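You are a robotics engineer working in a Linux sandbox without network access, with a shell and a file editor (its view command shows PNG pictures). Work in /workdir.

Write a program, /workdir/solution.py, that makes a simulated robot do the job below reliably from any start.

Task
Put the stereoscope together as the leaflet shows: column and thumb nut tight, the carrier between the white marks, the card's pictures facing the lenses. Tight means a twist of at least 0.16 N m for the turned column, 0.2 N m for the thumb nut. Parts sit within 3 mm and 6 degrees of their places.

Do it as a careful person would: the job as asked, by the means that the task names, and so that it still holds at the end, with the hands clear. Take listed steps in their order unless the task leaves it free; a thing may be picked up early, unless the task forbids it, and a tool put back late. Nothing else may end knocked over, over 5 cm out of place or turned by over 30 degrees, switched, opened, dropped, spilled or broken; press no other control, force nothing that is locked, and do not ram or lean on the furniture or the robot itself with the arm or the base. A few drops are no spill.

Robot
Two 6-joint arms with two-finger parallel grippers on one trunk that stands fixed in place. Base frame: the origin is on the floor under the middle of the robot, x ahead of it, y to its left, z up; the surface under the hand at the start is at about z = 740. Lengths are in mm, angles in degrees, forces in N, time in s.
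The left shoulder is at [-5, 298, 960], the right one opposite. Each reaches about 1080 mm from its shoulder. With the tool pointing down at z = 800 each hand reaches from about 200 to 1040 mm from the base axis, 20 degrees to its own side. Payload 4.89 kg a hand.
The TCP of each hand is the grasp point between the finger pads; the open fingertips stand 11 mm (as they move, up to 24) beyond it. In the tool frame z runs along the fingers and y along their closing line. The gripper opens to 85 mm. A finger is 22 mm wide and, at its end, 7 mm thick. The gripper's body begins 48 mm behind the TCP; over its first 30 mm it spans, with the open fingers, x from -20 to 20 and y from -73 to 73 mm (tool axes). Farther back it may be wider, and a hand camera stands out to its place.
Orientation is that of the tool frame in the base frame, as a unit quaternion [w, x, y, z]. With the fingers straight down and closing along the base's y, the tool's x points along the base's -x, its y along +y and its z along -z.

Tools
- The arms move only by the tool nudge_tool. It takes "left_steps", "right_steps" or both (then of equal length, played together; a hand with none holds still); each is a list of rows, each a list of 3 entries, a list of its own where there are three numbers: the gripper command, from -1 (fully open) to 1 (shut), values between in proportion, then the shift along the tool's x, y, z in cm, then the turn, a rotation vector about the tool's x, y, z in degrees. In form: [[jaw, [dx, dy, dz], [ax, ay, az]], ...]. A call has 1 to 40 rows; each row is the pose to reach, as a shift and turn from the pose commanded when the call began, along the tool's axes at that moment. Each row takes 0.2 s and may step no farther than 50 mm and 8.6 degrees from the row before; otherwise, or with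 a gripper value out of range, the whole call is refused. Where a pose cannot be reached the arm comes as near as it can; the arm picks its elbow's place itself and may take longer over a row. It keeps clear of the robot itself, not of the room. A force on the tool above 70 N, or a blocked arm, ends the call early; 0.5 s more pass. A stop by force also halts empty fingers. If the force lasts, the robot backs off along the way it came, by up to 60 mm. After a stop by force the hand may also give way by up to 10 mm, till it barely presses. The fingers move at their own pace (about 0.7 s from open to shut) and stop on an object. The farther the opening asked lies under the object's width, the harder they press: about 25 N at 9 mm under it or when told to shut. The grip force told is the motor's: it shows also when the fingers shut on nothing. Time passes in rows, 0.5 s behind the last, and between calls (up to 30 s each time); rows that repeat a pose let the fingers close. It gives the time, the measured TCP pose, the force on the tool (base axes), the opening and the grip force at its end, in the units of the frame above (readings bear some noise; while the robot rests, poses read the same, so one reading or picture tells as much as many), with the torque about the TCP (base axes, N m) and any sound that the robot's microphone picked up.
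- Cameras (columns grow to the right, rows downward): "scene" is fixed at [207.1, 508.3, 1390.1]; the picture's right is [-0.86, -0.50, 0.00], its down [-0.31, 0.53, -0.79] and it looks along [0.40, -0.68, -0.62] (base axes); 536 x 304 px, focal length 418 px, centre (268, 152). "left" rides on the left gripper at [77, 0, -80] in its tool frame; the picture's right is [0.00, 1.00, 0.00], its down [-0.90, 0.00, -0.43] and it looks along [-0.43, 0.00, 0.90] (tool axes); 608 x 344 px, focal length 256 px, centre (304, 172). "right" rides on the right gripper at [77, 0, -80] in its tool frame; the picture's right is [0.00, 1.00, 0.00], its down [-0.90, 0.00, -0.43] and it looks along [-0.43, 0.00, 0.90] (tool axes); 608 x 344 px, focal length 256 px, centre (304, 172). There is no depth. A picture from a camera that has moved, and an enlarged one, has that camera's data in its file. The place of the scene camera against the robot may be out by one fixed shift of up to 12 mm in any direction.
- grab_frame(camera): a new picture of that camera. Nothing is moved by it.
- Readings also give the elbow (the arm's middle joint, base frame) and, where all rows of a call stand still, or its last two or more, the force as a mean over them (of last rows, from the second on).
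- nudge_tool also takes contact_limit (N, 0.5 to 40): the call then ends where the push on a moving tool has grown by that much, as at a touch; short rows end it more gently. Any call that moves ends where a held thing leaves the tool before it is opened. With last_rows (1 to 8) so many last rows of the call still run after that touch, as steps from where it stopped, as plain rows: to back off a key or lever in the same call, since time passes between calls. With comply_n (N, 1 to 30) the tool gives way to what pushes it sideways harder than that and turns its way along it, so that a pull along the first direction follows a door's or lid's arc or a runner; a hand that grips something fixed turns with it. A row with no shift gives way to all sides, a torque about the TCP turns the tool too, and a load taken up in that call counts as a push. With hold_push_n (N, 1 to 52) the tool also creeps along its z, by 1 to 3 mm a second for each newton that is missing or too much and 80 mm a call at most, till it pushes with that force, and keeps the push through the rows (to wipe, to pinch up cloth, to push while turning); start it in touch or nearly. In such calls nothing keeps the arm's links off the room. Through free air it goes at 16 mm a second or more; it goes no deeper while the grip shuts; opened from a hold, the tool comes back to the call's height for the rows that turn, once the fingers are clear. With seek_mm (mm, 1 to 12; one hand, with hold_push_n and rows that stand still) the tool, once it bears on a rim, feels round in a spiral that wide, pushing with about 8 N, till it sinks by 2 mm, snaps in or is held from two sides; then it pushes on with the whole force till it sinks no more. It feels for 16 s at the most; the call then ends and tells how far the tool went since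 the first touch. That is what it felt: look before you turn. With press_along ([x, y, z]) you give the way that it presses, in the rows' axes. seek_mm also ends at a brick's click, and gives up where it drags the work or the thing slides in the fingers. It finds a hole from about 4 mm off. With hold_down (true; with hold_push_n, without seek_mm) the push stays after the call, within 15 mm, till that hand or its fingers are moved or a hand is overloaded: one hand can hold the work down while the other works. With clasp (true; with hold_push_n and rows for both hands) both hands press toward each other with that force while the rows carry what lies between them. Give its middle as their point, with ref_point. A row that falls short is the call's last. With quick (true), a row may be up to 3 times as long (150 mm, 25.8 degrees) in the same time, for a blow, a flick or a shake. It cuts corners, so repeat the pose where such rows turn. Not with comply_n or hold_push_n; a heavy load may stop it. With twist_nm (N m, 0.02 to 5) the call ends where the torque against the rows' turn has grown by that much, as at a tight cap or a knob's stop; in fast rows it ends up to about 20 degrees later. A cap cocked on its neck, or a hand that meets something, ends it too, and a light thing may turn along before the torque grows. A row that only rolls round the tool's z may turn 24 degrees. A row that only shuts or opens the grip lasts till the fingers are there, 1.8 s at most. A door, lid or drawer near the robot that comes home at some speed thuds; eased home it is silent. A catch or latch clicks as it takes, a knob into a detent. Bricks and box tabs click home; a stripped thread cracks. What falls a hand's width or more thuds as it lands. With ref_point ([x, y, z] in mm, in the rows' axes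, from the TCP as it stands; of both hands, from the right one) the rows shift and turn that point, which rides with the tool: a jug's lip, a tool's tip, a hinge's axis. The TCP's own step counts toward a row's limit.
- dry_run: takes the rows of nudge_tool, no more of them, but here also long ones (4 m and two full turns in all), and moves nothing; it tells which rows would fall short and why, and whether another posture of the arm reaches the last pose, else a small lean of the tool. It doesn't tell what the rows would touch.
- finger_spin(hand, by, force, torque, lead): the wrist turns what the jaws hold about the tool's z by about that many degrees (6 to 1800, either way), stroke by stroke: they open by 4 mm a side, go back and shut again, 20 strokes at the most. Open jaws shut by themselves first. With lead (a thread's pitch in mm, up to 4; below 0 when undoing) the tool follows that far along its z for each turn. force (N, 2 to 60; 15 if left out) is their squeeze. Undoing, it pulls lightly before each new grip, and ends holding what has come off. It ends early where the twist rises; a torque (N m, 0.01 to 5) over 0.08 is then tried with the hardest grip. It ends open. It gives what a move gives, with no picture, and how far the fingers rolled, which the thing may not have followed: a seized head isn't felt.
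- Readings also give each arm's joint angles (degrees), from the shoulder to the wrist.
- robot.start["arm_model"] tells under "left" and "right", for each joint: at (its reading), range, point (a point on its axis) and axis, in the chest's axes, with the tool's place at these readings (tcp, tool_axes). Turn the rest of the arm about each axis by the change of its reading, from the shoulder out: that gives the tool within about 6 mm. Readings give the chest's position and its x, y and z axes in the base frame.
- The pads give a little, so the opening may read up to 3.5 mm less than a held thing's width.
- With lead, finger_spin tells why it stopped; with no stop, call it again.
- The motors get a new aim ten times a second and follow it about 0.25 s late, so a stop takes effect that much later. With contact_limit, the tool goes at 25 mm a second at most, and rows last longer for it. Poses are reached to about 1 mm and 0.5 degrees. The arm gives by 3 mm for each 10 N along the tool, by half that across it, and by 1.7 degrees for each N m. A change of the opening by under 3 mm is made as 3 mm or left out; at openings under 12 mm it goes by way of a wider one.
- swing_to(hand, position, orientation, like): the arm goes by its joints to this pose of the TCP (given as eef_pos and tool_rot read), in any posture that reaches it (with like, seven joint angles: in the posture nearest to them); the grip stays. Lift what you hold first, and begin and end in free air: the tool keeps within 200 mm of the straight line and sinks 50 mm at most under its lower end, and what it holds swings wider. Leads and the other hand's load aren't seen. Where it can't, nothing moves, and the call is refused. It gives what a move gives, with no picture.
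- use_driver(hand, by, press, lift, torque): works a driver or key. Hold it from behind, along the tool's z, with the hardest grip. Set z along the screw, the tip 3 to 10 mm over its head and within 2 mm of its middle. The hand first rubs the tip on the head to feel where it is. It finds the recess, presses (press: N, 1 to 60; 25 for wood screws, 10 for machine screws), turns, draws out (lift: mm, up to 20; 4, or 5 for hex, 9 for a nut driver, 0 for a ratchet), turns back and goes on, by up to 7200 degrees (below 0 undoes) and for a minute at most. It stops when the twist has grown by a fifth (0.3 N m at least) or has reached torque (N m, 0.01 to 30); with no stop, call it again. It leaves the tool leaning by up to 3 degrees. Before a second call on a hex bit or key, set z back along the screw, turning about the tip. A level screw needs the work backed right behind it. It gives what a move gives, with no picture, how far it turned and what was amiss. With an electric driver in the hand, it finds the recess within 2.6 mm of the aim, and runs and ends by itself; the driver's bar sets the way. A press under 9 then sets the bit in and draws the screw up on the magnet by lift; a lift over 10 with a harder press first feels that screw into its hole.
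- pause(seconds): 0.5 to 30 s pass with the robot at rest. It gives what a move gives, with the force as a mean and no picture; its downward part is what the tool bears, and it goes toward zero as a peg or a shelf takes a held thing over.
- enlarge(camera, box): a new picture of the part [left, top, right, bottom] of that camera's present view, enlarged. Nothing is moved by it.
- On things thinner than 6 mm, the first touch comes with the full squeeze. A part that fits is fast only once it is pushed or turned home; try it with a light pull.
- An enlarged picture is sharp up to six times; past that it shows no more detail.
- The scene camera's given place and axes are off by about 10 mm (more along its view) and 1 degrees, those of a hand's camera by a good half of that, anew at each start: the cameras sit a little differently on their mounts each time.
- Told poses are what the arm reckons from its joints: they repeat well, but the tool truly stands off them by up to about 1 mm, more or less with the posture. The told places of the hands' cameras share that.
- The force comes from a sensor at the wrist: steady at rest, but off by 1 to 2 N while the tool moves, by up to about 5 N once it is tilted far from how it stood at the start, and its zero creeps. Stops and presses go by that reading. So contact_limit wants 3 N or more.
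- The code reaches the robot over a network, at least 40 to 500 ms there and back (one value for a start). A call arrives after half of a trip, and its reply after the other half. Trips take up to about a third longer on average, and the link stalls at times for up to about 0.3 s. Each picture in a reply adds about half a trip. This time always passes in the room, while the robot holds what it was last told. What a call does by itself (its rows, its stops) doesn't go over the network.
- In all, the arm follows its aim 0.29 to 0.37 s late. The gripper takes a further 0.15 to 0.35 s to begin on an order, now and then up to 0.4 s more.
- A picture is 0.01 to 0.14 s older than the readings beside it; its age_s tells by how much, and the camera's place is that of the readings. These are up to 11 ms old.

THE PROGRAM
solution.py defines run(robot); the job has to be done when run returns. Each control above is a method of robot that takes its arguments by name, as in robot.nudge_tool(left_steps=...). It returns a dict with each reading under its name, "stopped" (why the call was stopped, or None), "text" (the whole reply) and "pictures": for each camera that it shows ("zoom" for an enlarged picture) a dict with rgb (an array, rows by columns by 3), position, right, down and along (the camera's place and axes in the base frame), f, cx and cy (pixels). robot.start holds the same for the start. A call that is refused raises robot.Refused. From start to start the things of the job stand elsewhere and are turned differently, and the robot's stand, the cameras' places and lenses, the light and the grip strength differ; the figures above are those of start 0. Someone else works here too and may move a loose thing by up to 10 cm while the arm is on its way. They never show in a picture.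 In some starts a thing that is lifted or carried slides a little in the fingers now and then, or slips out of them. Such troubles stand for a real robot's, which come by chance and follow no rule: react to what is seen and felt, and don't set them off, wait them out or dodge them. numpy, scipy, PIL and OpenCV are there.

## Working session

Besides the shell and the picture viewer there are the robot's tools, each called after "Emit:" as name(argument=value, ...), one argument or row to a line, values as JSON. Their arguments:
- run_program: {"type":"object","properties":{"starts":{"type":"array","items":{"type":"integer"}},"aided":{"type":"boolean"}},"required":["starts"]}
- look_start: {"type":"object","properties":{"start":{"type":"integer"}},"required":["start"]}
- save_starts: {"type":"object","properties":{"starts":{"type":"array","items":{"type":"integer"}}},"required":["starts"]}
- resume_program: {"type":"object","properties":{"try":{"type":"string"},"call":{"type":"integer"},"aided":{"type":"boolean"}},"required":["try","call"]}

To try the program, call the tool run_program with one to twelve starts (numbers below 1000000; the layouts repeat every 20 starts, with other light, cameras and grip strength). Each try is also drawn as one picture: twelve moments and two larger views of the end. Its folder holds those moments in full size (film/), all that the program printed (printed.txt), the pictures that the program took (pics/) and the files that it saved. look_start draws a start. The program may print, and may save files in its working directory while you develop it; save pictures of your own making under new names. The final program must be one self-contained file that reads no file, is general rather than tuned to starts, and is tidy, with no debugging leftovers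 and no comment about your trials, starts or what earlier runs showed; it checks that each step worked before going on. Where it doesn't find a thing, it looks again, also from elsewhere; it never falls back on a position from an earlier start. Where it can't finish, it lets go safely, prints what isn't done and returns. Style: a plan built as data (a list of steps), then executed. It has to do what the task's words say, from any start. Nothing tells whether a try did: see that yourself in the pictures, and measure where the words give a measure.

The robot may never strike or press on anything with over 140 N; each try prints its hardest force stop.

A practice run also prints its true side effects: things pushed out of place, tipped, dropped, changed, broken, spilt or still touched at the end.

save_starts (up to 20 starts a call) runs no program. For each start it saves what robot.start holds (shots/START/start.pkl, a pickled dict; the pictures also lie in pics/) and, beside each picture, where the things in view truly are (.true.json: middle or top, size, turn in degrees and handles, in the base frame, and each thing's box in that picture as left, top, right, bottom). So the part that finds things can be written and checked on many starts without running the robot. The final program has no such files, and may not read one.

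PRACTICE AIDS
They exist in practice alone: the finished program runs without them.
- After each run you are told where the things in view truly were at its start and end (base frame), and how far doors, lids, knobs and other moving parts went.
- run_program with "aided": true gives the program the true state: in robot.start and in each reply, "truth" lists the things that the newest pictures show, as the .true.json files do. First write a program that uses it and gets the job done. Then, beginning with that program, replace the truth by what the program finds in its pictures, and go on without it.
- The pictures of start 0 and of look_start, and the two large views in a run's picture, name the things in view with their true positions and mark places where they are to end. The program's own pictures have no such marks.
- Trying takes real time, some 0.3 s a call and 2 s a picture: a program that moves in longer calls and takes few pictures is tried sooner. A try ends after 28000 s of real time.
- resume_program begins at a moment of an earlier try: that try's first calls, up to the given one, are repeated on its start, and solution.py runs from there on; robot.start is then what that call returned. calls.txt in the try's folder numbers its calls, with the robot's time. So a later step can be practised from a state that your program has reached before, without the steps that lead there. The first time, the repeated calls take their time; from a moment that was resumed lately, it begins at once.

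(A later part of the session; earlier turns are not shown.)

```bash
cd /workdir; cat dev/src/40_room.py
```

```text
# ----------------------------------------------------------------------------------------------------------------
# Planning: free ways, grips and viewpoints
# ----------------------------------------------------------------------------------------------------------------

NEIGHBOURS = Shape([box((-700, 300), (30, 700), (0, 40), 'air'), box((-700, 300), (160, 700), (0, 130), 'air'),
                    box((0, 300), (100, 700), (0, 270), 'air')], spacing=200)
OVER_TABLE = Shape([box(1200, 1200, (0, 90), 'air')], spacing=500)
OVER_RAIL = Shape([box((-150, 170), 65, (0, 95), 'air')], spacing=200)
PARKED = dict(left=shift(380, 380, 1130) @ DOWN, right=shift(380, -340, 1130) @ DOWN)


def space(a, b):
    """The least distance between two sets of balls."""
    return (cdist(a[:, :3], b[:, :3]) - a[:, 3:] - b[:, 3]).min()


@dataclass
class Grasp:
    """How an arm takes a part (the part then lying at start), and the pose in which it is to leave it."""
    arm: Arm
    hold: Hold
    lean: float
    tool: np.ndarray
    start: np.ndarray
    end: np.ndarray
    cost: float


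class Room:
    """What stands on the table, and where the arms may go."""
    HOVER, TRANSIT, SNUG, SAG = 70.0, 105.0, 1.4, 25.0
    # The room wanted on a way, at best and at least: from things, from the other arm, and under a load that has slid.
    MARGINS = (13.5, 13.5, 3), (6, 13.5, -10)

    def __init__(self, arms):
        self.arms, self.bodies, self.fences = arms, {}, []
        self.wall, self.back = -1000.0, 1200.0
        self.tried = collections.Counter()

    def fence_in(self):
        """Keeps the arms out of the place to the left of the parts, and from behind the leaflet."""
        leaflet = self.bodies['leaflet'].balls()
        left = max(body.balls()[:, 1].max() for body in self.bodies.values())
        self.fences = [Body(NEIGHBOURS, shift(leaflet[:, 0].min(), left, TABLE))]
        self.back = leaflet[:, 0].max() + 10

    @contextlib.contextmanager
    def wary(self):
        """For a while, keeps the arms out of all places where a lost part may stand: on the table and on the rail."""
        fences, rails = self.fences, [body for body in self.bodies.values() if body.kind == 'rail']
        self.fences = fences + [Body(OVER_TABLE, shift(z=TABLE))] + [Body(OVER_RAIL, rail.pose) for rail in rails]
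        try:
            yield
        finally:
            self.fences = fences

    def other(self, arm):
        return self.arms[1 - self.arms.index(arm)]

    def others(self, *left_out):
        busy = list(left_out) + [arm.load.body for arm in self.arms if arm.load]
        return [body for body in self.bodies.values() if body not in busy] + self.fences

    def clearance(self, balls, bodies):
        low, high = (balls[:, :3] - balls[:, 3:]).min(0), (balls[:, :3] + balls[:, 3:]).max(0)
        near = [b for b in bodies if norm(np.clip(b.middle, low, high) - b.middle) < b.shape.radius + 40]
        return min([low[2] - TABLE, low[1] - self.wall - 10, self.back - high[0]] + [b.clearance(balls) for b in near])

    def room_at(self, arm, pose, opening, bodies, cargo=()):
        """How much room there is round an arm, its hand and its cargo (balls in the tool frame) at a pose."""
        links = arm.links(pose)
        if links is None:
            return -100.0
        hand = placed(pose, np.vstack([hand_balls(round(opening)), *cargo]))
        return min(self.clearance(links, bodies) - 3, self.clearance(hand, bodies))

    def room_below(self, arm, pose, bodies):
        """How much room would be left round the arm's load at a pose if it slid down in the fingers."""
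        return self.clearance(placed(raised(pose, -self.SAG), arm.cargo), bodies) if arm.load else 40.0

    def route(self, arm, goal):
        """Poses that lead the arm and what it holds to the goal, or None."""
        bodies, cargo = self.others(), arm.cargo
        still = self.other(arm).bulk(self.other(arm).pose)

        def room(pose):
            return np.array([self.room_at(arm, pose, arm.opening, bodies, [cargo]), space(arm.bulk(pose), still),
                             self.room_below(arm, pose, bodies)])

        def above(pose, height):
            pose = raised(pose, max(0.0, height - pose[2, 3]))
            inward = unit((arm.base - pose[:3, 3]) * (1, 1, 0))
            return next((p for p in (shift(*inward * d) @ pose for d in range(0, 200, 20)) if arm.links(p) is not None),
                        pose)

        def wanted(pose):
            return np.min([margins] + [least for at, least in ends if apart(at, pose) < 80], 0)

        start = above(arm.pose, 0)
        ends = [(pose, np.maximum(room(pose), (-20, -20, -50)) - 1.5) for pose in (start, goal)]
        hanging = np.vstack([hand_balls(round(arm.opening)), cargo])
        low = max(TABLE + self.TRANSIT + pose[2, 3] - placed(pose, hanging)[:, 2].min() for pose in (start, goal))
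        low = low if apart(start, goal) > 120 else 0.0
        top = max(start[2, 3], goal[2, 3], low)
        centre = arm.rolled(np.array([560, arm.base[1] * 0.45, 1120]), -UP, (arm.roll(start) + arm.roll(goal)) / 2)
        detours = [[above(start, h), above(goal, h)] for h in (low, top, top + 40, top + 90, top + 150, top + 220)]
        detours += [[above(start, h), centre, above(goal, h)] for h in (top + 40, 1060, 1130)]
        backed = [pose @ shift(z=-100) for pose in (start, goal)]
        detours += [[backed[0], above(backed[0], h), above(backed[1], h), backed[1]] for h in (top + 90, top + 220)]
        detours += [[shift(*way) @ start, above(shift(*way) @ start, h), above(goal, h)]
                    for distance in (50, 100) for way in circle(distance, 0, sides=8) for h in (top + 10, top + 90)]
        for margins, detour in itertools.product(self.MARGINS, detours):
            corners = [start] + detour + [goal]
            legs = [(a, b) for a, b in zip(corners, corners[1:]) if max(gap(a, b)) > 0.5] or [(start, goal)]
            if all((room(pose) >= wanted(pose)).all() for a, b in legs for pose in arm.swing(a, b, 16, 6)):
                legs = [(arm.pose, start)] + legs if apart(arm.pose, start) > 1 else legs
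                return [pose for a, b in legs for pose in arm.swing(a, b, *((36, 7) if arm.load else (44, 14))) + [b]]
        return None

    def handling_cost(self, arm, hold, tool, part, pose, rise, bodies):
        """The cost of gripping or releasing a part at a pose and moving it up from there, or None if that won't go."""
        at = straightened(part.kind, pose) @ tool
        lean, slant, least = angle(at[:3, 2], -UP), abs(at[2, 1]), 40.0
        if lean > 62 or slant > 0.62 or any(arm.links(raised(at, h)) is None for h in (0, rise)):
            return None
        parked = self.other(arm).bulk(PARKED[self.other(arm).side])
        if space(arm.bulk(raised(at @ shift(z=-self.HOVER), 170)), parked) < 15:
            return None
        itself = [] if hold.inside else [replace(part, pose=pose)]
        for there, opening, near in ((at, hold.approach, bodies + itself), (at, hold.width, bodies),
                                     (at @ shift(z=-self.HOVER), hold.approach, bodies),
                                     (at @ shift(z=-self.HOVER / 2), hold.approach, bodies),
                                     (raised(at, rise / 2), hold.width, bodies), (raised(at, rise), hold.width, bodies)):
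            least = min(least, self.room_at(arm, there, opening, near))
            if least < self.SNUG:
                return None
        return lean / 60 + max(0.0, lean - 45) / 25 + 3 * slant + (arm.roll(at) / 200) ** 2 + max(0.0, 5 - least) / 20

    def grasp(self, part, ends, rise, bodies, fitting=True, start=None):
        """The best way to bring a part from where it lies to one of the poses in ends, or None.

        Fitting is left to the right arm, and to the holds that are made for it. Ways that were tried count as worse.
        """
        start, turns, best = part.pose if start is None else start, likenesses(part.kind), None
        holds = [hold for hold in HOLDS[part.kind] if hold.fitting or not fitting]
        options = [(hold.cost + hold.fitting * abs(lean) / 60 + (arm.side == 'left') + 0.3 * self.tried[arm, hold, lean],
                    arm, hold, lean, flip) for arm in self.arms[:1 if fitting else 2] for hold in holds
                   for lean in hold.leans for flip in (SIDES if len(turns) == 1 else [1])]
        for cost, arm, hold, lean, flip in sorted(options, key=lambda option: option[0]):
            if best and cost > best.cost - 0.3:
                break
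            tool, chosen = hold.tool(lean, flip), []
            for poses in ([start], ends):
                rated = [(self.handling_cost(arm, hold, tool, part, p @ t, rise, bodies), p @ t)
                         for p in poses for t in turns]
                rated = [r for r in rated if r[0] is not None]
                if not rated:
                    break
                chosen.append(min(rated, key=lambda r: r[0]))
            else:
                total = cost + chosen[0][0] + chosen[1][0]
                if not best or total < best.cost:
                    best = Grasp(arm, hold, lean, tool, chosen[0][1], chosen[1][1], total)
        return best

    def rolls(self, arm, position, opening, bodies):
        """The widest range over which the last joint can turn a hand that points down there."""
        free = [(self.room_at(arm, arm.rolled(position, -UP, roll), opening, bodies) > self.SNUG, roll)
                for roll in range(-160, 161, 10)]
        runs = [[roll for _, roll in run] for is_free, run in itertools.groupby(free, lambda f: f[0]) if is_free]
        widest = max(runs, key=len, default=[])
        if len(widest) < 8:
            raise Trouble('there is no room to turn the hand')
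        return widest[0], widest[-1]

    def open_ground(self, part):
        """A place on the table for the part, with much room round it."""
        taken = np.vstack([body.balls() for body in self.others(part)])[:, :2]
        grid = np.array(list(itertools.product(range(440, 741, 20), np.arange(self.wall + 240, 60, 20))))
        room = cdist(grid, taken).min(1) - part.shape.radius
        return shift(*grid[np.argmax(np.minimum(room, 70) - 0.08 * norm(grid - (570, -150), axis=1))], TABLE)

    def drag(self, part):
        """How to slide a cramped part into the open: an arm, its pose with the shut fingertips on the part, and a shift."""
        bodies, balls = self.others(part), part.balls()
        taken = np.vstack([apply(body.pose, body.shape.skin[::5]) for body in bodies if body not in self.fences])[:, :2]
        room = np.clip(min(body.clearance(balls) for body in bodies), -1, 3) - 2

        def openness(way):
            points = balls[:, :2] + way[:2]
            return (min(70, cdist(points, taken).min(), (points[:, 1].min() - self.wall) / 2, points[:, 0].min() - 360)
                    - 0.1 * norm(way) - 0.08 * norm(points.mean(0) - (570, -150)))

        ways = sorted(np.vstack([circle(distance, 0, sides=16) for distance in (60, 100, 150)]), key=openness)[:-25:-1]
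        ways = [way for way in ways if all(body.clearance(balls + np.r_[way * share, 0]) > room
                                           for share in np.linspace(0.1, 1, 10) for body in bodies)]
        top = apply(part.pose, part.shape.skin[part.shape.skin_normals @ part.pose[2, :3] > 0.85])
        top = top[np.argsort(norm(top[:, :2] - part.middle[:2], axis=1))]
        for way, spot, lean, arm in itertools.product(ways[:5], top[:len(top) // 2:1 + len(top) // 8], (0, 30, 45, 58),
                                                      self.arms):
            for bearing, roll in itertools.product(range(0, 360, 30), (0, 180, 90, -90) if lean else [0]):
                axes = turn(z=bearing) @ turn(y=lean) @ DOWN @ turn(z=roll)
                tips = placed(axes, hand_balls(0)[hand_balls(0)[:, 3] == 1])[:, :3] - UP
                pose = shift(*spot - tips[tips[:, 2] < tips[:, 2].min() + 0.3].mean(0)) @ axes
                poses = [pose, raised(pose, 12), raised(pose, 12) @ shift(z=-self.HOVER)]
                poses += [shift(*way * share) @ pose for share in (0.33, 0.67, 1)]
                if (part.clearance(placed(raised(pose, 3), hand_balls(0))) > 0
                        and all(self.room_at(arm, there, 0, bodies) > self.SNUG for there in poses)):
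                    return arm, pose, way
        raise Trouble(f'there is no way to get at the {part.kind}')

    def slots(self, kind, others):
        """The poses in the holder that are meant for such a part and are free."""
        if kind not in SLOTS or 'holder' not in self.bodies:
            return []
        poses = [self.bodies['holder'].pose @ t @ shift(*slot) for t in likenesses('holder') for slot in SLOTS[kind]]
        return [pose for pose in poses if all(apart(pose, body.pose) > 60 for body in others if body.kind in SLOTS)]

    def has_space_for(self, body, known):
        """Whether a body can be at its pose, with the known ones where they are."""
        points = body.balls()
        slotted = any(apart(slot, body.pose) < 8 and abs(slot - body.pose)[2, 3] < 4 for slot in self.slots(body.kind, []))
        solid = [other for other in known if body.kind != 'foot' and not (slotted and other.kind == 'holder')]
        return (points[:, 1].min() > self.wall - 10 and points[:, 0].max() < 1200 and points[:, 2].min() > TABLE - 7
                and (body.kind != 'leaflet' or points[:, 0].min() > 700)
                and not any(overlap(body, other) for other in solid + self.fences))

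    def stands(self, part):
        """Upright poses in which a part can be put aside."""
        if part.kind == 'card':
            return self.slots('card', self.others(part))
        ground = self.open_ground(part)
        return [ground @ turn(z=yaw) for yaw in range(0, 360 // TURNS.get(part.kind, 1), 30)]

    def showing_places(self, arm, near):
        """Tool poses near a given one at which the held part hangs over, and shows against, the bare table."""
        bodies, cargo = self.others(), arm.cargo

        def cost(pose):
            points, total = apply(pose, cargo[:, :3]), gap(pose, near)[0] / 450
            for eye, weight in (((pose @ CAMERA)[:3, 3], 1.0), (raised(pose, 1000)[:3, 3], 0.4)):
                behind = eye + (points - eye) * (eye[2] - TABLE - 1) / np.maximum(eye[2] - points[:, 2:], 10)
                total += weight * hidden(behind, eye, bodies).mean()
            return total

        ways = [way for height in (15, 60) for r in (0, 50, 100) for way in circle(r, height, sides=8 if r else 1)]
        poses = sorted((shift(*way) @ near for way in ways), key=cost)
        return (pose for pose in poses if self.room_at(arm, pose, arm.opening, bodies, [cargo]) > 18
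                and self.room_below(arm, pose, bodies) > 5)

    def viewpoints(self, arm, points, earlier=()):
        """Tool poses from which the arm's camera sees the points well and from a new side, the best first.

        A thin upright thing is best seen on its face.
        """
        middle = (points.min(0) + points.max(0)) / 2
        distance = max(210.0, 1.5 * norm(points - middle, axis=1).max())
        bodies, rated = self.others(), []
        face = np.linalg.eigh(np.cov(points[:, :2].T))[1][:, 0]
        face *= np.ptp(points[:, :2] @ face) < 10
        screens = [body for body in self.bodies.values() if body.clearance(np.c_[points[::5], 0 * points[::5, 0]]) > 1.2]

        def slant(tool):
            sideways = unit(middle - (tool @ CAMERA)[:3, 3]) * (1, 1, 0)
            return sideways / max(0.43, norm(sideways))

        for bearing, lean, extra in itertools.product(range(0, 360, 30), (0, -20, 16), (0, 80, 160)):
            axes = turn(z=bearing) @ DOWN @ turn(y=lean)
            along = (axes @ CAMERA)[:3, 2]
            eye = middle - along * (distance + extra)
            pose = shift(*(eye - (axes @ CAMERA)[:3, 3])) @ axes
            if arm.links(pose) is not None:
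                novelty = min([0.7 * abs(np.cross(slant(pose), slant(tool))[2]) + 0.15 * norm(slant(pose) - slant(tool)) ** 2
                               for tool in earlier] + [1.1])
                effort = abs(arm.roll(pose) - arm.roll(arm.pose)) / 400 + abs(lean) / 100 + extra / 200
                rated.append((effort - novelty - 1.5 * abs(along[:2] @ face) + 2 * hidden(points, eye, screens).mean(), pose))
        for _, pose in sorted(rated, key=lambda r: r[0]):
            if self.room_at(arm, pose, arm.opening, bodies, [arm.cargo]) > 15:
                yield pose
```

```bash
cd /workdir; cat dev/src/50_bench.py
```

```text
# ----------------------------------------------------------------------------------------------------------------
# Looking, moving, taking and setting down
# ----------------------------------------------------------------------------------------------------------------

GRIPPED = (1.5, 0.4, 1.5, 0.8, 1.5, 0.8)
UNMOVED = (0.15, 0.4, 0.15, 0.8, 0.15, 0.8)
SLID = (0.15, 0.4, 8, 0.8, 4, 0.8)


def sights(body, near=None, radius=45.0):
    """Points just off a body's upper skin: all over it, or round a place."""
    shape = body.shape
    points, normals = apply(body.pose, shape.skin + shape.skin_normals), shape.skin_normals @ body.pose[2, :3]
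    keep = (normals > -0.5) & (near is None or norm(points[:, :2] - near[:2], axis=1) < radius)
    return points[keep][::1 + keep.sum() // 120]


def confirm(body, views, spread, reach=6.0):
    """Fits a body to close views, of which the newest must show it too; it is an error if it is not there."""
    before = body.pose
    if locate(body, views, spread, reach) < 0.4 or edge_share(body, views[-1:]) < 0.27:
        body.pose = before
        raise Trouble(f'the {body.kind} is not where it was')


class Bench:
    """The two arms at the table."""

    def __init__(self, robot):
        self.link = Link(robot)
        self.right, self.left = Arm(self.link, 'right'), Arm(self.link, 'left')
        self.room = Room([self.right, self.left])
        self.bodies = self.room.bodies

    def go(self, arm, goals, **options):
        """Takes the tool to the first of the goals to which there is a free way."""
        for goal in goals:
            if max(gap(arm.pose, goal)) < 1.5:
                return
            route = self.room.route(arm, goal)
            if route:
                arm.move(route + [goal], quick=arm.load is None, **options)
                if gap(arm.pose, goal)[0] > 6:
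                    raise Trouble(f'the {arm.side} arm fell short')
                return
        raise Trouble(f'there is no free way for the {arm.side} arm')

    def park(self, arm):
        if gap(arm.pose, PARKED[arm.side])[0] > 20:
            self.go(arm, [PARKED[arm.side]])

    def travel(self, arm, goals):
        """Moves one arm, with the other one parked."""
        self.park(self.room.other(arm))
        self.go(arm, goals)

    def picture(self, arm, points=None, margin=8.0):
        """A view of the points, or a whole one, from where the hand is."""
        if points is not None:
            points = np.vstack([points + (a * margin, b * margin, 0) for a in SIDES for b in SIDES])
        if arm.load:
            arm.load.body.pose = arm.pose @ arm.load.grip
        return arm.picture([replace(b) if arm.load and b is arm.load.body else b for b in self.bodies.values()], points)

    def look_round(self, arm, points, count, earlier=(), margin=12.0):
        """Views of the points from that many sides, other than those of the earlier tool poses."""
        views = []
        for _ in range(count):
            poses = self.room.viewpoints(arm, points, list(earlier) + [view.tool for view in views])
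            self.travel(arm, itertools.islice(poses, 8))
            views.append(self.picture(arm, points, margin))
        return views

    def calibrate(self, arm):
        """Finds how a camera sits, from the finger pads at two openings, before another background if need be."""
        for bearing in (0, 40, -40):
            self.travel(arm, [shift(450, PARKED[arm.side][1, 3] / 2, 1100) @ turn(z=bearing) @ DOWN])
            pads, fits = [], []
            for opening in (70, 30):
                arm.set_fingers(opening)
                body = Body(pad_shape(arm.opening), np.eye(4))
                view = arm.picture([], apply(arm.pose, [c + (0, s * 12, s * 8) for c in body.shape.corners for s in SIDES]))
                pads.append(Guess(body, [view.without(view.screens[-1]).from_tool()], (0.02, 0.05, 0.05, 0.02, 0.02, 0.02)))
            for start in itertools.product((0, -6, 6, -12, 12), (0, -6, 6), (0, -11, 11)):
                arm.mount.pose = shift(*start)
                fits.append((min(fit(pads, (7, 4, 2.5, 1.5, 0.8), arm.mount)), arm.mount.pose))
            arm.mount.pose = max(fits, key=lambda f: f[0])[1]
            if min(fit(pads, (3, 2, 1, 0.7), arm.mount)) > 0.55:
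                arm.pads = pads
                return
        raise Trouble(f'the {arm.side} camera does not show the finger pads clearly')

    @staticmethod
    def fit_in_hand(arm, view, start, spread, reach=0.0):
        """The share of the held part's outline that a view shows near a pose in the hand, and the pose it has there.

        A slide shows in the edges that run across the picture; the hood and the card have too few of those.
        """
        part = replace(arm.load.body, pose=start)
        guess = Guess(part, [view.from_tool((1, 1) if part.kind in ('hood', 'card') else (0.1, 3))], spread, arm.pinch)
        if reach:
            guess.search(reach, 5, (2, 4))
        return fit([guess], (2.0, 1.2, 0.8))[0], part.pose

    def check_grip(self, arm, near):
        """Looks at the held part near a pose of it, and follows it if it has slid."""
        load = arm.load
        self.travel(arm, itertools.islice(self.room.showing_places(arm, near @ inv(load.grip)), 4))
        view = self.picture(arm, sights(replace(load.body, pose=arm.pose @ load.grip)))
        if not arm.holds():
            raise Trouble(f'the {load.body.kind} has slipped out of the fingers')
        del view.screens[:-1]
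        self.follow_slide(arm, view)

    def follow_slide(self, arm, view):
        """Finds how far the held part has slid down or swung. The card is seen edge on, where this does not show."""
        load = arm.load
        share, seen = self.fit_in_hand(arm, view, load.seen, SLID)
        for drop, swing in itertools.product((0, 18), (0, 8, -8, 16, -16, 24, -24)):
            start = arm.pinch @ shift(z=drop) @ turn(y=swing) @ inv(arm.pinch) @ load.seen
            other = self.fit_in_hand(arm, view, start, SLID, 10)
            share, seen = other if other[0] > share + 0.04 else (share, seen)
            if share > 0.9 * load.share:
                break
        if share < 0.55 * load.share:
            raise Trouble(f'the {load.body.kind} does not show in the fingers as it should')
        moved = load.body.kind != 'card' and max(gap(seen, load.seen)) > 1.3
        if moved and share > self.fit_in_hand(arm, view, load.seen, UNMOVED)[0] + 0.12:
            load.grip, load.seen = seen @ inv(load.seen) @ load.grip, seen

    def take(self, part, grasp, views, spread):
        """Closes the fingers on a part; it is looked at again over it and when the fingers stand round it."""
        arm, hold, part.pose = grasp.arm, grasp.hold, grasp.start
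        self.room.tried[arm, hold, grasp.lean] += 1
        self.travel(arm, [straightened(part.kind, part.pose) @ grasp.tool @ shift(z=-Room.HOVER)])
        arm.set_fingers(hold.approach)
        views = views + [self.picture(arm, sights(part))]
        confirm(part, views, spread, 4)
        goal = straightened(part.kind, part.pose) @ grasp.tool
        near = goal @ shift(z=-hold.reach - 10)
        if arm.play(between(arm.pose, near, 8) + between(near, goal, 2.5) + [goal], contact_limit=5)['stopped']:
            if gap(arm.pose, goal)[0] > 3:
                raise Trouble(f'the fingers met something on their way round the {part.kind}')
            goal = raised(goal, max(0.0, arm.pose[2, 3] - goal[2, 3]) + 1.2)
        arm.settle(goal)
        views.append(self.picture(arm, sights(part)))
        confirm(part, views, spread, 2)
        part.pose, free = straightened(part.kind, part.pose), arm.weigh()
        arm.set_fingers(0)
        if not max(0.9, hold.width - 5) < arm.opening < hold.width + 4:
            raise Trouble(f'the fingers did not close on the {part.kind}')
        view = self.picture(arm, sights(part))
        miss = to_vector(inv(part.pose @ grasp.tool) @ view.tool) * (1, 0, 1, 0, 1, 0)
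        arm.load = Load(part, hold, part.pose, free, inv(grasp.tool @ from_vector(miss)))
        arm.load.share, seen = self.fit_in_hand(arm, view.without(part), arm.load.grip, GRIPPED)
        arm.load.seen = seen if max(gap(seen, arm.load.grip)) < 3 else arm.load.grip

    @staticmethod
    def lift(arm, height):
        arm.move(between(arm.pose, raised(arm.pose, height), 8) + [raised(arm.pose, height)])

    def lift_off(self, arm, height):
        """Lifts the part that was just gripped; if anything hangs on it, both go back down."""
        start, kind = arm.pose, arm.load.body.kind
        self.lift(arm, height)
        if arm.weigh() - arm.load.free > (2.3 if kind in SLOTS else 4.0):
            arm.play(between(arm.pose, start, 2), contact_limit=6)
            self.release(arm, arm.load.hold.approach)
            raise Trouble(f'something hangs on the {kind}')

    @staticmethod
    def lower(arm, seat, depth):
        """Lowers the held part by depth onto its seat, until it touches; returns how far above the seat it is."""
        top = depth + 5
        start = raised(seat, top) @ inv(arm.load.grip)
        over = raised(start, max(0.0, arm.height_over(seat) - top))
        if not arm.play(between(arm.pose, over, 4, 2) + between(over, start, 3) + [start], contact_limit=5)['stopped']:
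            arm.settle(start, arm.load.grip)
            middle = np.linspace(depth - 5, 4, int(max(0, np.ceil((depth - 9) / 2.3))))
            heights = np.minimum.accumulate(np.r_[np.arange(top - 1, depth - 4.5, -1), middle, np.arange(3, -6, -1)])
            arm.play([raised(start, height - top) for height in heights], contact_limit=3.5)
        return arm.height_over(seat)

    def insert(self, arm, seat, depth, slack, offsets):
        """Tries the held part at offsets from its seat, across and along the closing line; tells whether it went in."""
        axes, highest = unit(arm.pose[:3, :2].T * (1, 1, 0)), 0.0
        for offset in offsets:
            height = self.lower(arm, shift(*offset @ axes) @ seat, depth)
            if height < max(slack, highest - 0.8 * depth):
                return True
            highest = max(highest, height)
            self.lift(arm, depth + 5)
        return False

    def feel(self, arm, seat, depth, slack):
        """Feels round for the way onto a stud; tells whether the held part went on."""
        self.lower(arm, seat, depth)
        arm.play([arm.pose] * 2, hold_push_n=6, seek_mm=3, press_along=(-UP @ arm.pose[:3, :3]).tolist())
        if arm.height_over(seat) < slack:
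            return True
        self.lift(arm, depth + 5)
        return False

    @staticmethod
    def release(arm, opening):
        """Opens the fingers and draws them back."""
        if arm.load:
            arm.load.body.pose, arm.load = arm.pose @ arm.load.grip, None
        arm.set_fingers(opening)
        away = arm.pose @ shift(z=-Room.HOVER)
        arm.move(between(arm.pose, away, 15) + [away])

    def set_down(self, arm, pose):
        """Stands the held part at a pose on the table or in a slot of the holder."""
        self.check_grip(arm, raised(pose, 30))
        self.go(arm, [raised(pose, 40) @ inv(arm.load.grip)], contact_limit=6)
        if arm.load.body.kind == 'card':
            self.insert(arm, pose, 10, 7, [(0, 0.7 * k) for k in (0, 1, -1, 2, -2, 3, -3, 4, -4, 0)])
        else:
            self.lower(arm, pose, 5)
        self.release(arm, arm.load.hold.approach)

    def slide(self, arm, touch, goal):
        """Presses the fingertips on what lies under them at the pose touch, and slides it along to the goal."""
        arm.set_fingers(0)
        self.travel(arm, [raised(touch, 12) @ shift(z=-Room.HOVER)])
        arm.move(between(arm.pose, raised(touch, 12), 10), contact_limit=5)
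        if not arm.play(between(arm.pose, raised(touch, -6), 1.5), contact_limit=3)['stopped']:
            raise Trouble('the fingertips met nothing to slide')
        arm.move(between(arm.pose, goal @ inv(touch) @ arm.pose, 6, 3), hold_push_n=4,
                 press_along=(-UP @ arm.pose[:3, :3]).tolist())
        self.lift(arm, 15)

    def let_go(self, arm):
        """Frees a hand after a mishap. What it still holds goes back onto the table, by touch alone if need be."""
        if arm.load and arm.holds():
            place = origin = arm.load.origin
            if floor_under(arm.load.body.kind, origin)[2, 3] > TABLE + 3:
                place = min(self.room.stands(arm.load.body), key=lambda pose: gap(pose, origin)[1], default=origin)
            with contextlib.suppress(Trouble):
                self.lift(arm, max(5.0, min(70.0, TABLE + 230 - (arm.pose @ arm.load.grip)[2, 3])))
                return self.set_down(arm, place)
        if arm.load and arm.holds():
            with contextlib.suppress(Trouble):
                self.travel(arm, [raised(place, 60) @ inv(arm.load.grip)])
            floor = raised(arm.pose, TABLE - 3 - placed(arm.pose, arm.cargo)[:, 2].min())
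            arm.play(between(arm.pose, floor, 4), contact_limit=4)
            return self.release(arm, arm.load.hold.approach)
        if arm.load:
            arm.load.body.pose, arm.load = levelled(arm.pose @ arm.load.grip, TABLE), None
        if self.room.clearance(placed(arm.pose, hand_balls(round(arm.opening))), self.room.others()) < 20:
            self.release(arm, arm.opening + 12 if arm.aim < 1 < arm.opening else arm.aim)

    def screw(self, arm, seat, twist, rolls):
        """Turns the held part clockwise, stroke by stroke, until it takes the twist and a margin.

        The margin is cut each time that the fingers slip round the part first.
        """
        part, hold, height = arm.load.body, arm.load.hold, arm.height_over(seat)
        part.pose, arm.load = levelled(arm.pose @ arm.load.grip, seat[2, 3]), None
        low = (part.pose @ hold.tool(0, 1))[:3, 3]
        centre, zero = apply(inv(arm.pose), np.r_[low[:2], arm.pose[2, 3]]), arm.twist
        margins, most = [0.07, 0.06, 0.04, 0.02], 0.0

        def stroke(by, pace, **options):
            count = int(np.ceil(by / pace))
            rows = [(0, 0, 0, 0, 0, by * i / count) for i in range(1, count + 1)]
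            return arm.send(rows, ref_point=centre.tolist(), **options)['stopped']

        for _ in range(5 + int((max(height, 0) + 3) / PITCH * 360 / (rolls[1] - rolls[0] - 25))):
            start = arm.roll(arm.pose)
            snug = most > 0.12 or stroke(max(5.0, rolls[1] - 25 - start), 23.5 if height > 2.2 else 12,
                                         hold_push_n=6, twist_nm=0.14) or arm.twist - zero > 0.1
            for _ in range(min(20, int((rolls[1] - arm.roll(arm.pose)) / 3))) if snug else ():
                stroke(3, 3)
                most = max(most, arm.twist - zero)
                if most >= twist + margins[0]:
                    return
            margins = margins[1:] if most > 0.12 else margins
            if not margins:
                break
            height = max(0.0, height - (arm.roll(arm.pose) - start) / 360 * PITCH)
            arm.aim, by = hold.width + 9, rolls[0] - arm.roll(arm.pose)
            count, rise = int(np.ceil(abs(by) / 23.5)), (inv(arm.commanded) @ arm.pose)[2, 3]
            arm.send([np.zeros(6)] + [(0, 0, rise, 0, 0, by * i / count) for i in range(count + 1)])
            zero, centre = arm.twist, np.zeros(3)
            arm.move([arm.rolled(low + UP * height, -UP, arm.roll(arm.pose))] * 2, opening=0)
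            if arm.opening < hold.width - 5:
                raise Trouble(f'the {part.kind} has come off its thread')
        raise Trouble(f'the {part.kind} does not get tight')
```

```bash
cd /workdir; cat dev/src/60_job.py
```

```text
# ----------------------------------------------------------------------------------------------------------------
# The job
# ----------------------------------------------------------------------------------------------------------------

# Rounds of places (x, y, bearing) from which the table is looked over; the later ones are for what is still missing.
LOOKOUTS = [[(450, -150, 0), (450, -350, 0), (700, -320, 0), (790, -280, -20), (720, -250, -90), (720, -20, 60),
             (620, 150, -80), (450, 60, 0)],
            [(420, -60, -100), (400, -280, 100), (560, -380, -50), (600, -200, 120), (800, -120, 0), (700, 100, 20)]]
LARGEST_FIRST = ['foot', 'holder', 'leaflet', 'rail', 'hood', 'nut', 'column', 'carrier', 'board', 'fin', 'card',
                 'lens 1', 'lens 2']
# Rounds of offsets at which a part is tried on its seat; its grip and its base are looked at before each round.
TRIALS = [[(0, 0)], [(0, 0), (0.9, 0), (-0.9, 0), (0, 0.7), (0, -0.7)], [(0, 0), (1.8, 0), (-1.8, 0), (0, 1.4), (0, -1.4)],
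          [(1, 1), (-1, -1), (1, -1), (-1, 1), (0, 0)]]
ATTEMPTS = 16


class Job(Bench):
    """Carries out the plan, and keeps track of the steps that are done."""

    def __init__(self, robot):
        super().__init__(robot)
        self.done, self.bearing, self.surveyed, self.handled = [], 0.0, False, None

    @property
    def pending(self):
        return next((step for step in PLAN if step not in self.done), None)

    def seat(self, step):
        return seat_of(step, self.bodies, self.bearing)

    def survey(self):
        """Finds everything that is not yet fitted, and the foot with what is."""
        if not self.right.pads:
            wall = Scan([self.right.first_view]).wall()
            self.room.wall = wall + 10 if wall else min(-500.0, self.right.pose[1, 3] - 90)
            self.calibrate(self.right)
        fitted = [name for name in STEPS if STEPS[name] in self.done or self.is_up(STEPS[name])]
        missing = sorted((name for name in LARGEST_FIRST if name not in fitted), key=lambda name: name == self.handled)
        views = []
        for lookouts in LOOKOUTS:
            self.right.set_fingers(0)
            for x, y, bearing in lookouts:
                self.travel(self.right, [shift(x - back, y + back, 1100) @ turn(z=bearing) @ DOWN for back in (0, 60, 120)])
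                views.append(self.picture(self.right))
            scan = Scan(views)
            self.room.wall = scan.wall() or self.room.wall
            for source in (None, scan):
                for name in list(missing):
                    if self.find(name, views, source, fitted, missing):
                        missing.remove(name)
            if not self.room.fences:
                guesses = [Guess(body, views, standing(body)) for body in self.bodies.values() if body.kind != 'leaflet']
                fit(self.right.pads + guesses, (3, 2, 1.2), self.right.mount)
            if not missing:
                break
        if 'leaflet' in self.bodies and not self.room.fences:
            self.room.fence_in()
        if not set(missing) <= self.bodies.keys():
            raise Trouble('not found: ' + ', '.join(missing))
        if self.handled in missing and apart(self.bodies[self.handled].pose, self.seat(STEPS[self.handled])) < 60:
            self.bodies[self.handled].pose = self.seat(STEPS[self.handled])
        self.surveyed = True

    def find(self, name, views, scan, fitted, missing):
        """Searches the views for one thing, and notes where it is; tells whether it was found.

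        Without a scan it is only looked for where it was.
        """
        kind, earlier = name.split()[0], self.bodies.get(name)
        if scan is None and (earlier is None or name == self.handled):
            return False
        known = [body for other, body in self.bodies.items() if other not in missing]
        for view in views:
            view.screens[:-1] = known
        allowed = functools.partial(self.room.has_space_for, known=known)
        poses = ([earlier.pose] if earlier else []) + (self.room.slots(kind, known) if scan else [])
        poses += [self.seat(STEPS[name])] if name == self.handled else []
        find = unmoved = best_find([Body(SHAPES[kind], pose, kind) for pose in poses], views, allowed, 0.1)
        if scan and (name == self.handled or not find.sure):
            groups = [candidates([scan.places(kind, rest)], views, allowed)
                      for rest in range(kind == 'card', len(rests(kind)))]
            find = max(find, best_find(itertools.chain(*groups), views, allowed), key=lambda f: f.rank)
        moved = not unmoved.likely or apart(find.body.pose, unmoved.body.pose) > 5
        if scan and earlier and kind in HOLDS and (moved or name == self.handled):
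            find = self.find_fallen(earlier, find, views, known, allowed)
        if not (find.likely if scan else find.sure):
            return False
        body = self.bodies[name] = replace(find.body, pose=straightened(kind, find.body.pose))
        if name == 'foot' and earlier and apart(body.pose, earlier.pose) > 3:
            self.move_along(fitted, shift(*(body.pose - earlier.pose)[:2, 3]))
        if name == 'foot' and 'rail' in fitted:
            self.follow_rail(views)
        return True

    def find_fallen(self, part, find, views, known, allowed):
        """Looks closely where a part was last, and where it now seems to be: it may lie on or against other things."""
        if find.sure and find.edges > (0.65 if min(b.clearance(find.body.balls()) for b in known) > 15 else 0.77):
            return find
        props = [body for body in self.bodies.values() if body is not part]
        tops = [body.pose[2, 3] + top for body in known if (top := dict(holder=16, rail=12).get(body.kind))]

        def borne(body):
            points = body.balls()
            rests_on_table = points[:, 2].min() < TABLE + 2 and not is_askew(body.kind, body.pose)
            return (rests_on_table or min(prop.clearance(points) for prop in props) < 6) and allowed(body)

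        best, seeming = Find(None), [find.body] if find.likely else []
        for spot in [part] + [body for body in seeming if apart(body.pose, part.pose) > 60]:
            middle, close = spot.middle[:2], []
            with contextlib.suppress(Trouble), self.room.wary():
                close = self.look_round(self.right, circle(part.shape.radius + 20, TABLE + 30, *middle), 4, margin=60)
            for view in close:
                view.screens[:-1] = known
            close += sorted(views, key=lambda view: norm(view.pixels(spot.middle) - view.centre))[:4]
            scans = [Scan(close, middle - 170, middle + 170, floor, known) for floor in [TABLE] + tops]
            streams = [scan.places(part.kind, posture) for scan in scans for posture in range(len(postures(part.kind)))]
            bodies = [body for body in seeming if apart(body.pose, spot.pose) <= 60]
            found = best_find(itertools.chain(bodies, candidates(streams, close, borne, 10)), close, allowed, eager=False)
            best = max(best, found, key=lambda f: f.rank)
            if best.sure:
                break
        return best

    def move_along(self, names, change):
        for name in names:
            self.bodies[name].pose = change @ self.bodies[name].pose

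    def follow_rail(self, views):
        """Finds which way the rail points on the column, and turns what stands on it along."""
        rail, axis = self.bodies['rail'], self.bodies['column'].pose
        scan = Scan(views, axis[:2, 3] - 200, axis[:2, 3] + 200, seat_height('rail'))
        near = itertools.islice((body for _, body in scan.places('rail') if apart(body.pose, axis) < 35), 3)
        bearings = [heading(body.pose[:3, 0]) + side for body in near for side in (0, 180)] + [heading(rail.pose[:3, 0])]
        trials = [replace(rail, pose=seat_of(STEPS['rail'], self.bodies, bearing)) for bearing in bearings]
        views = [view.without(rail) for view in views]
        share, best = max(((locate(trial, views, MOUNTED, 5), trial) for trial in trials), key=lambda r: r[0])
        if share < 0.4:
            raise Trouble('the rail does not show on the column')
        pose = levelled(best.pose, seat_height('rail'))
        self.move_along([step.part for step in PLAN[3:] if step in self.done], pose @ inv(rail.pose))
        rail.pose, self.bearing = pose, heading(pose[:3, 0])

    def choose_bearing(self):
        """The way the rail is to point so that every part can be put on with the least trouble."""

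        def cost(bearing):
            bodies, total = {name: replace(body) for name, body in self.bodies.items()}, 0.0
            for step in PLAN[1:]:
                part, seat = bodies[step.part], seat_of(step, bodies, bearing)
                others = [body for body in bodies.values() if body is not part] + self.room.fences
                fixed = [bodies[name] for name in ('leaflet', 'holder', 'card') if bodies[name] is not part]
                grasp = self.room.grasp(part, [seat], step.rise, others)
                detour = grasp or self.room.grasp(part, [seat], step.rise, others, start=seat)
                total += grasp.cost if grasp else detour.cost + 4 if detour else 50
                total += max(0.0, 38 - self.room.clearance(part.balls(seat), fixed)) / 4
                way_up = np.vstack([part.balls(raised(part.pose, height)) for height in (60, 100, 140)])
                aloft = [body for body in others if body.pose[2, 3] > TABLE + 90]
                total += 3 * (self.room.clearance(way_up, aloft) < 20)
                if grasp and aloft:
                    hand = placed(grasp.start @ grasp.tool, hand_balls(grasp.hold.approach))
                    total += max(0.0, 20 - min(body.clearance(hand) for body in aloft)) / 10
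                if step.part == 'nut':
                    bodies['rail'].pose = bodies['rail'].pose @ turn(z=-8)
                part.pose = seat
            return total

        costs = np.array([cost(bearing) for bearing in range(0, 360, 20)])
        return 20.0 * np.argmin(costs + 0.3 * np.minimum(np.roll(costs, 1) + np.roll(costs, -1), 60))

    def is_up(self, step):
        """Whether the step's part was last seen at its place, well seated or not."""
        if not {step.part, step.base} <= self.bodies.keys() or (step.base in STEPS and STEPS[step.base] not in self.done):
            return False
        pose = self.bodies[step.part].pose
        return apart(pose, self.bodies[step.base].pose @ shift(*step.seat)) < 25 and pose[2, 3] > seat_height(step.part) - 8

    def own_seat(self, step):
        """The seat of a part that is up; what can turn about the column's axis keeps its heading."""
        return seat_of(step, self.bodies, heading(self.bodies[step.part].pose[:3, 0]))

    def fits(self, step, slack=2.4):
        distance, twist = gap(self.own_seat(step), self.bodies[step.part].pose)
        return distance < slack and twist < 4.5

    def observe(self, step, views):
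        """Finds how a part that is up sits, with more views if these leave doubt; tells whether it is there at all."""
        part = self.bodies[step.part]
        for more in (0, 2):
            added = self.look_round(self.right, sights(part), more, [view.tool for view in views[-2:]])
            views = views + added
            seen = [view.without(part) for view in added or views]
            find = examine(replace(part, pose=self.own_seat(step)), seen, MOUNTED, 2)
            other = examine(part, seen, FREE, 8)
            find = other if other.edges > find.edges + 0.08 else find
            pose = straightened(part.kind, find.body.pose)
            seat = seat_of(step, self.bodies, heading(pose[:3, 0]))
            pose = min((pose @ t for t in likenesses(part.kind)), key=lambda likeness: gap(likeness, seat)[1])
            if find.likely and (more or max(gap(pose, seat)) < 2):
                part.pose = pose
                return True
        return False

    def measure(self, name, views, reach=6.0):
        """Fits a part that is in its place to close views."""
        body = self.bodies[name]
        confirm(body, views, STANDING if name == 'foot' else MOUNTED, reach)
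        body.pose = levelled(body.pose, seat_height(name))

    def look_at_base(self, step):
        """Measures the part on which the step's part is to sit; returns the views."""
        base, spot = self.bodies[step.base], self.seat(step)[:3, 3]
        first = step.base == 'foot'
        views = self.look_round(self.right, sights(base, spot, 50 if step.base == 'rail' else 110), 3 if first else 2)
        self.measure(step.base, views)
        if first:
            fit(self.right.pads + [Guess(base, views, STANDING)], (1.5, 1, 0.7), self.right.mount)
            self.measure(step.base, views, 2)
        return views

    def look_at_part(self, part, grasp, spread):
        """Measures a part before it is taken, from another side than the hand will come; returns the views."""
        if not grasp.arm.pads:
            self.calibrate(grasp.arm)
        views = self.look_round(grasp.arm, sights(part), 1, [grasp.start @ grasp.tool])
        find = examine(part, views, spread, 8)
        if not find.likely:
            views += self.look_round(grasp.arm, sights(part), 1, [views[0].tool], margin=25)
            find = examine(part, views, spread, 16)
        if not find.likely:
            raise Trouble(f'the {part.kind} is not where it was')
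        part.pose = find.body.pose
        return views

    def fetch(self, part, plan, spread):
        """Takes a part in the way that plan() gives, planning anew if it has moved; returns the grasp, if there is one."""
        for _ in range(3):
            grasp, before = plan(), part.pose
            if grasp is None:
                return None
            views = self.look_at_part(part, grasp, spread)
            if max(gap(before, part.pose)) < 3.5:
                self.take(part, replace(grasp, start=part.pose @ inv(before) @ grasp.start), views, spread)
                return grasp
        raise Trouble(f'the {part.kind} is somewhere else at each look')

    def stages(self, step):
        """Poses to which the step's part can be brought now, and from which it takes the fewest moves to its seat."""
        part, others = self.bodies[step.part], self.room.others(self.bodies[step.part])
        places = [p for p in self.room.stands(part) if self.room.grasp(part, [self.seat(step)], step.rise, others, start=p)]
        if not places:
            raise Trouble(f'no way was found to bring the {part.kind} to its place')
        places += [place @ tilt for place in places for tilt in TIPPED.get(part.kind, ())]
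        ground = self.room.open_ground(part)
        lying = [ground @ turn(z=yaw) @ rest for rest in rests(part.kind)[1:] for yaw in range(0, 360, 45)]
        for _ in range(2):
            if self.room.grasp(part, places, 30, others, fitting=False):
                break
            places = [p for p in lying if self.room.grasp(part, places, 30, others, fitting=False, start=p)]
        return places

    def restage(self, step):
        """Moves a part that lies badly, or out of the right arm's reach, toward where it can be taken for fitting.

        If no hand can get round it, it is slid into the open.
        """
        part, places = self.bodies[step.part], self.stages(step)

        def plan():
            return self.room.grasp(part, places, 30, self.room.others(part), fitting=False)

        if plan() is None:
            arm, touch, way = self.room.drag(part)
            self.slide(arm, touch, shift(*way) @ touch)
            part.pose, self.surveyed = shift(*way) @ part.pose, False
        elif grasp := self.fetch(part, plan, standing(part)):
            self.lift_off(grasp.arm, 30)
            self.set_down(grasp.arm, grasp.end)
            part.pose, self.surveyed = grasp.end, not is_askew(part.kind, grasp.end)

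    def put_in(self, step, end, views):
        """Carries the held part over its seat, looks at both, and lowers it until it is in."""
        arm, part, base = self.right, self.right.load.body, self.bodies[step.base]
        relative = inv(base.pose) @ end
        witness = 'foot' if step.base == 'column' else step.base
        for trial, offsets in enumerate(TRIALS):
            waiting = base.pose @ shift(step.berth, 0, step.rise) @ relative
            self.check_grip(arm, waiting)
            if step.twist and angle(arm.load.grip[:3, 2], -UP) > 2.5:
                raise Trouble(f'the {part.kind} has tilted in the fingers')
            self.go(arm, [waiting @ inv(arm.load.grip)], contact_limit=6)
            views = views + [self.picture(arm, sights(self.bodies[witness], end[:3, 3], 65))]
            try:
                self.measure(witness, views, 2)
            except Trouble:
                views = self.look_at_base(step)
                continue
            seat = levelled(base.pose @ relative, end[2, 3])
            if self.room.room_at(arm, seat @ inv(arm.load.grip), arm.opening, self.room.others()) < 0:
                raise Trouble(f'the {part.kind} has slid too far in the fingers')
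            if self.insert(arm, seat, step.depth, step.slack, offsets):
                return
            if witness == 'foot' and trial > 1 and self.feel(arm, seat, step.depth, step.slack):
                return
        raise Trouble(f'the {part.kind} does not go in')

    def perform(self, step):
        """One step of the plan, or a move that prepares it; tells whether the step is done."""
        arm, part, up, self.handled = self.right, self.bodies[step.part], self.is_up(step), step.part
        if step.part == 'rail' and not up:
            self.bearing = self.choose_bearing()

        def plan():
            return self.room.grasp(part, [self.seat(step)], step.rise, self.room.others(part))

        views = self.look_at_base(step) if up or plan() else []
        if up and not self.observe(step, views):
            part.pose, self.handled = levelled(part.pose, TABLE), None
            raise Trouble(f'the {part.kind} is not on the {step.base}')
        seated = up and (self.fits(step, step.slack) if step.twist else self.fits(step))
        if seated and not step.twist:
            return True
        grasp = views and self.fetch(part, plan, FREE if up else standing(part))
        if not grasp:
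            self.restage(step)
            return False
        end, rolls = grasp.end, None
        if step.twist:
            position = (end @ grasp.tool)[:3, 3]
            rolls = self.room.rolls(arm, position, grasp.hold.width + 9, self.room.others())
            end = arm.rolled(position, -UP, rolls[0]) @ inv(grasp.tool)
        if not seated:
            self.lift_off(arm, step.rise)
            self.put_in(step, end, views)
        if step.twist:
            self.screw(arm, end, step.twist, rolls)
        self.release(arm, grasp.hold.approach)
        self.check(step)
        return True

    def check(self, step):
        """Looks whether the part that was just let go sits as it should."""
        part = self.bodies[step.part]
        if not self.observe(step, [self.picture(self.right, sights(part))]):
            raise Trouble(f'the {part.kind} does not show on the {step.base}')
        if not self.fits(step):
            raise Trouble(f'the {part.kind} does not sit well')
        if step.part == 'nut':
            self.follow_rail(self.look_round(self.right, sights(self.bodies['rail']), 2, margin=50))

    def inspect(self):
        """Looks the whole stereoscope over, and takes back the steps whose parts do not sit as they should."""
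        views = []
        for names, count in ((('hood', 'board', 'fin', 'nut'), 2), (('carrier', 'card'), 2), (('card',), 1)):
            views += self.look_round(self.right, np.vstack([sights(self.bodies[name]) for name in names]), count)
        self.measure('rail', views)
        self.done = PLAN[:3] + [step for step in PLAN[3:] if self.observe(step, views) and self.fits(step)]

    def work(self):
        """Goes through the plan, then inspects the result; after a mishap it finds everything anew and goes on."""
        attempts = collections.Counter()
        while True:
            step = self.pending
            attempts[step] += 1
            if attempts[step] > ATTEMPTS:
                return
            try:
                if not self.surveyed:
                    self.free_hands()
                    self.survey()
                if step is None:
                    self.inspect()
                    if len(self.done) == len(PLAN):
                        return
                elif self.perform(step):
                    self.done.append(step)
                    self.room.tried.clear()
            except Trouble as trouble:
                print(f'{step.part if step else "inspection"}: {trouble}')
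                self.surveyed = False

    def free_hands(self):
        for arm in self.room.arms:
            with contextlib.suppress(Trouble):
                self.let_go(arm)

    def finish(self):
        """Clears the hands away and tells how far the job got."""
        self.free_hands()
        for arm in self.room.arms:
            with contextlib.suppress(Trouble):
                self.park(arm)
        left = [step.part for step in PLAN if step not in self.done]
        print('Not done: ' + ', '.join(left) if left else 'The stereoscope is put together.')


def run(robot):
    job = Job(robot)
    try:
        job.work()
    finally:
        job.finish()
```

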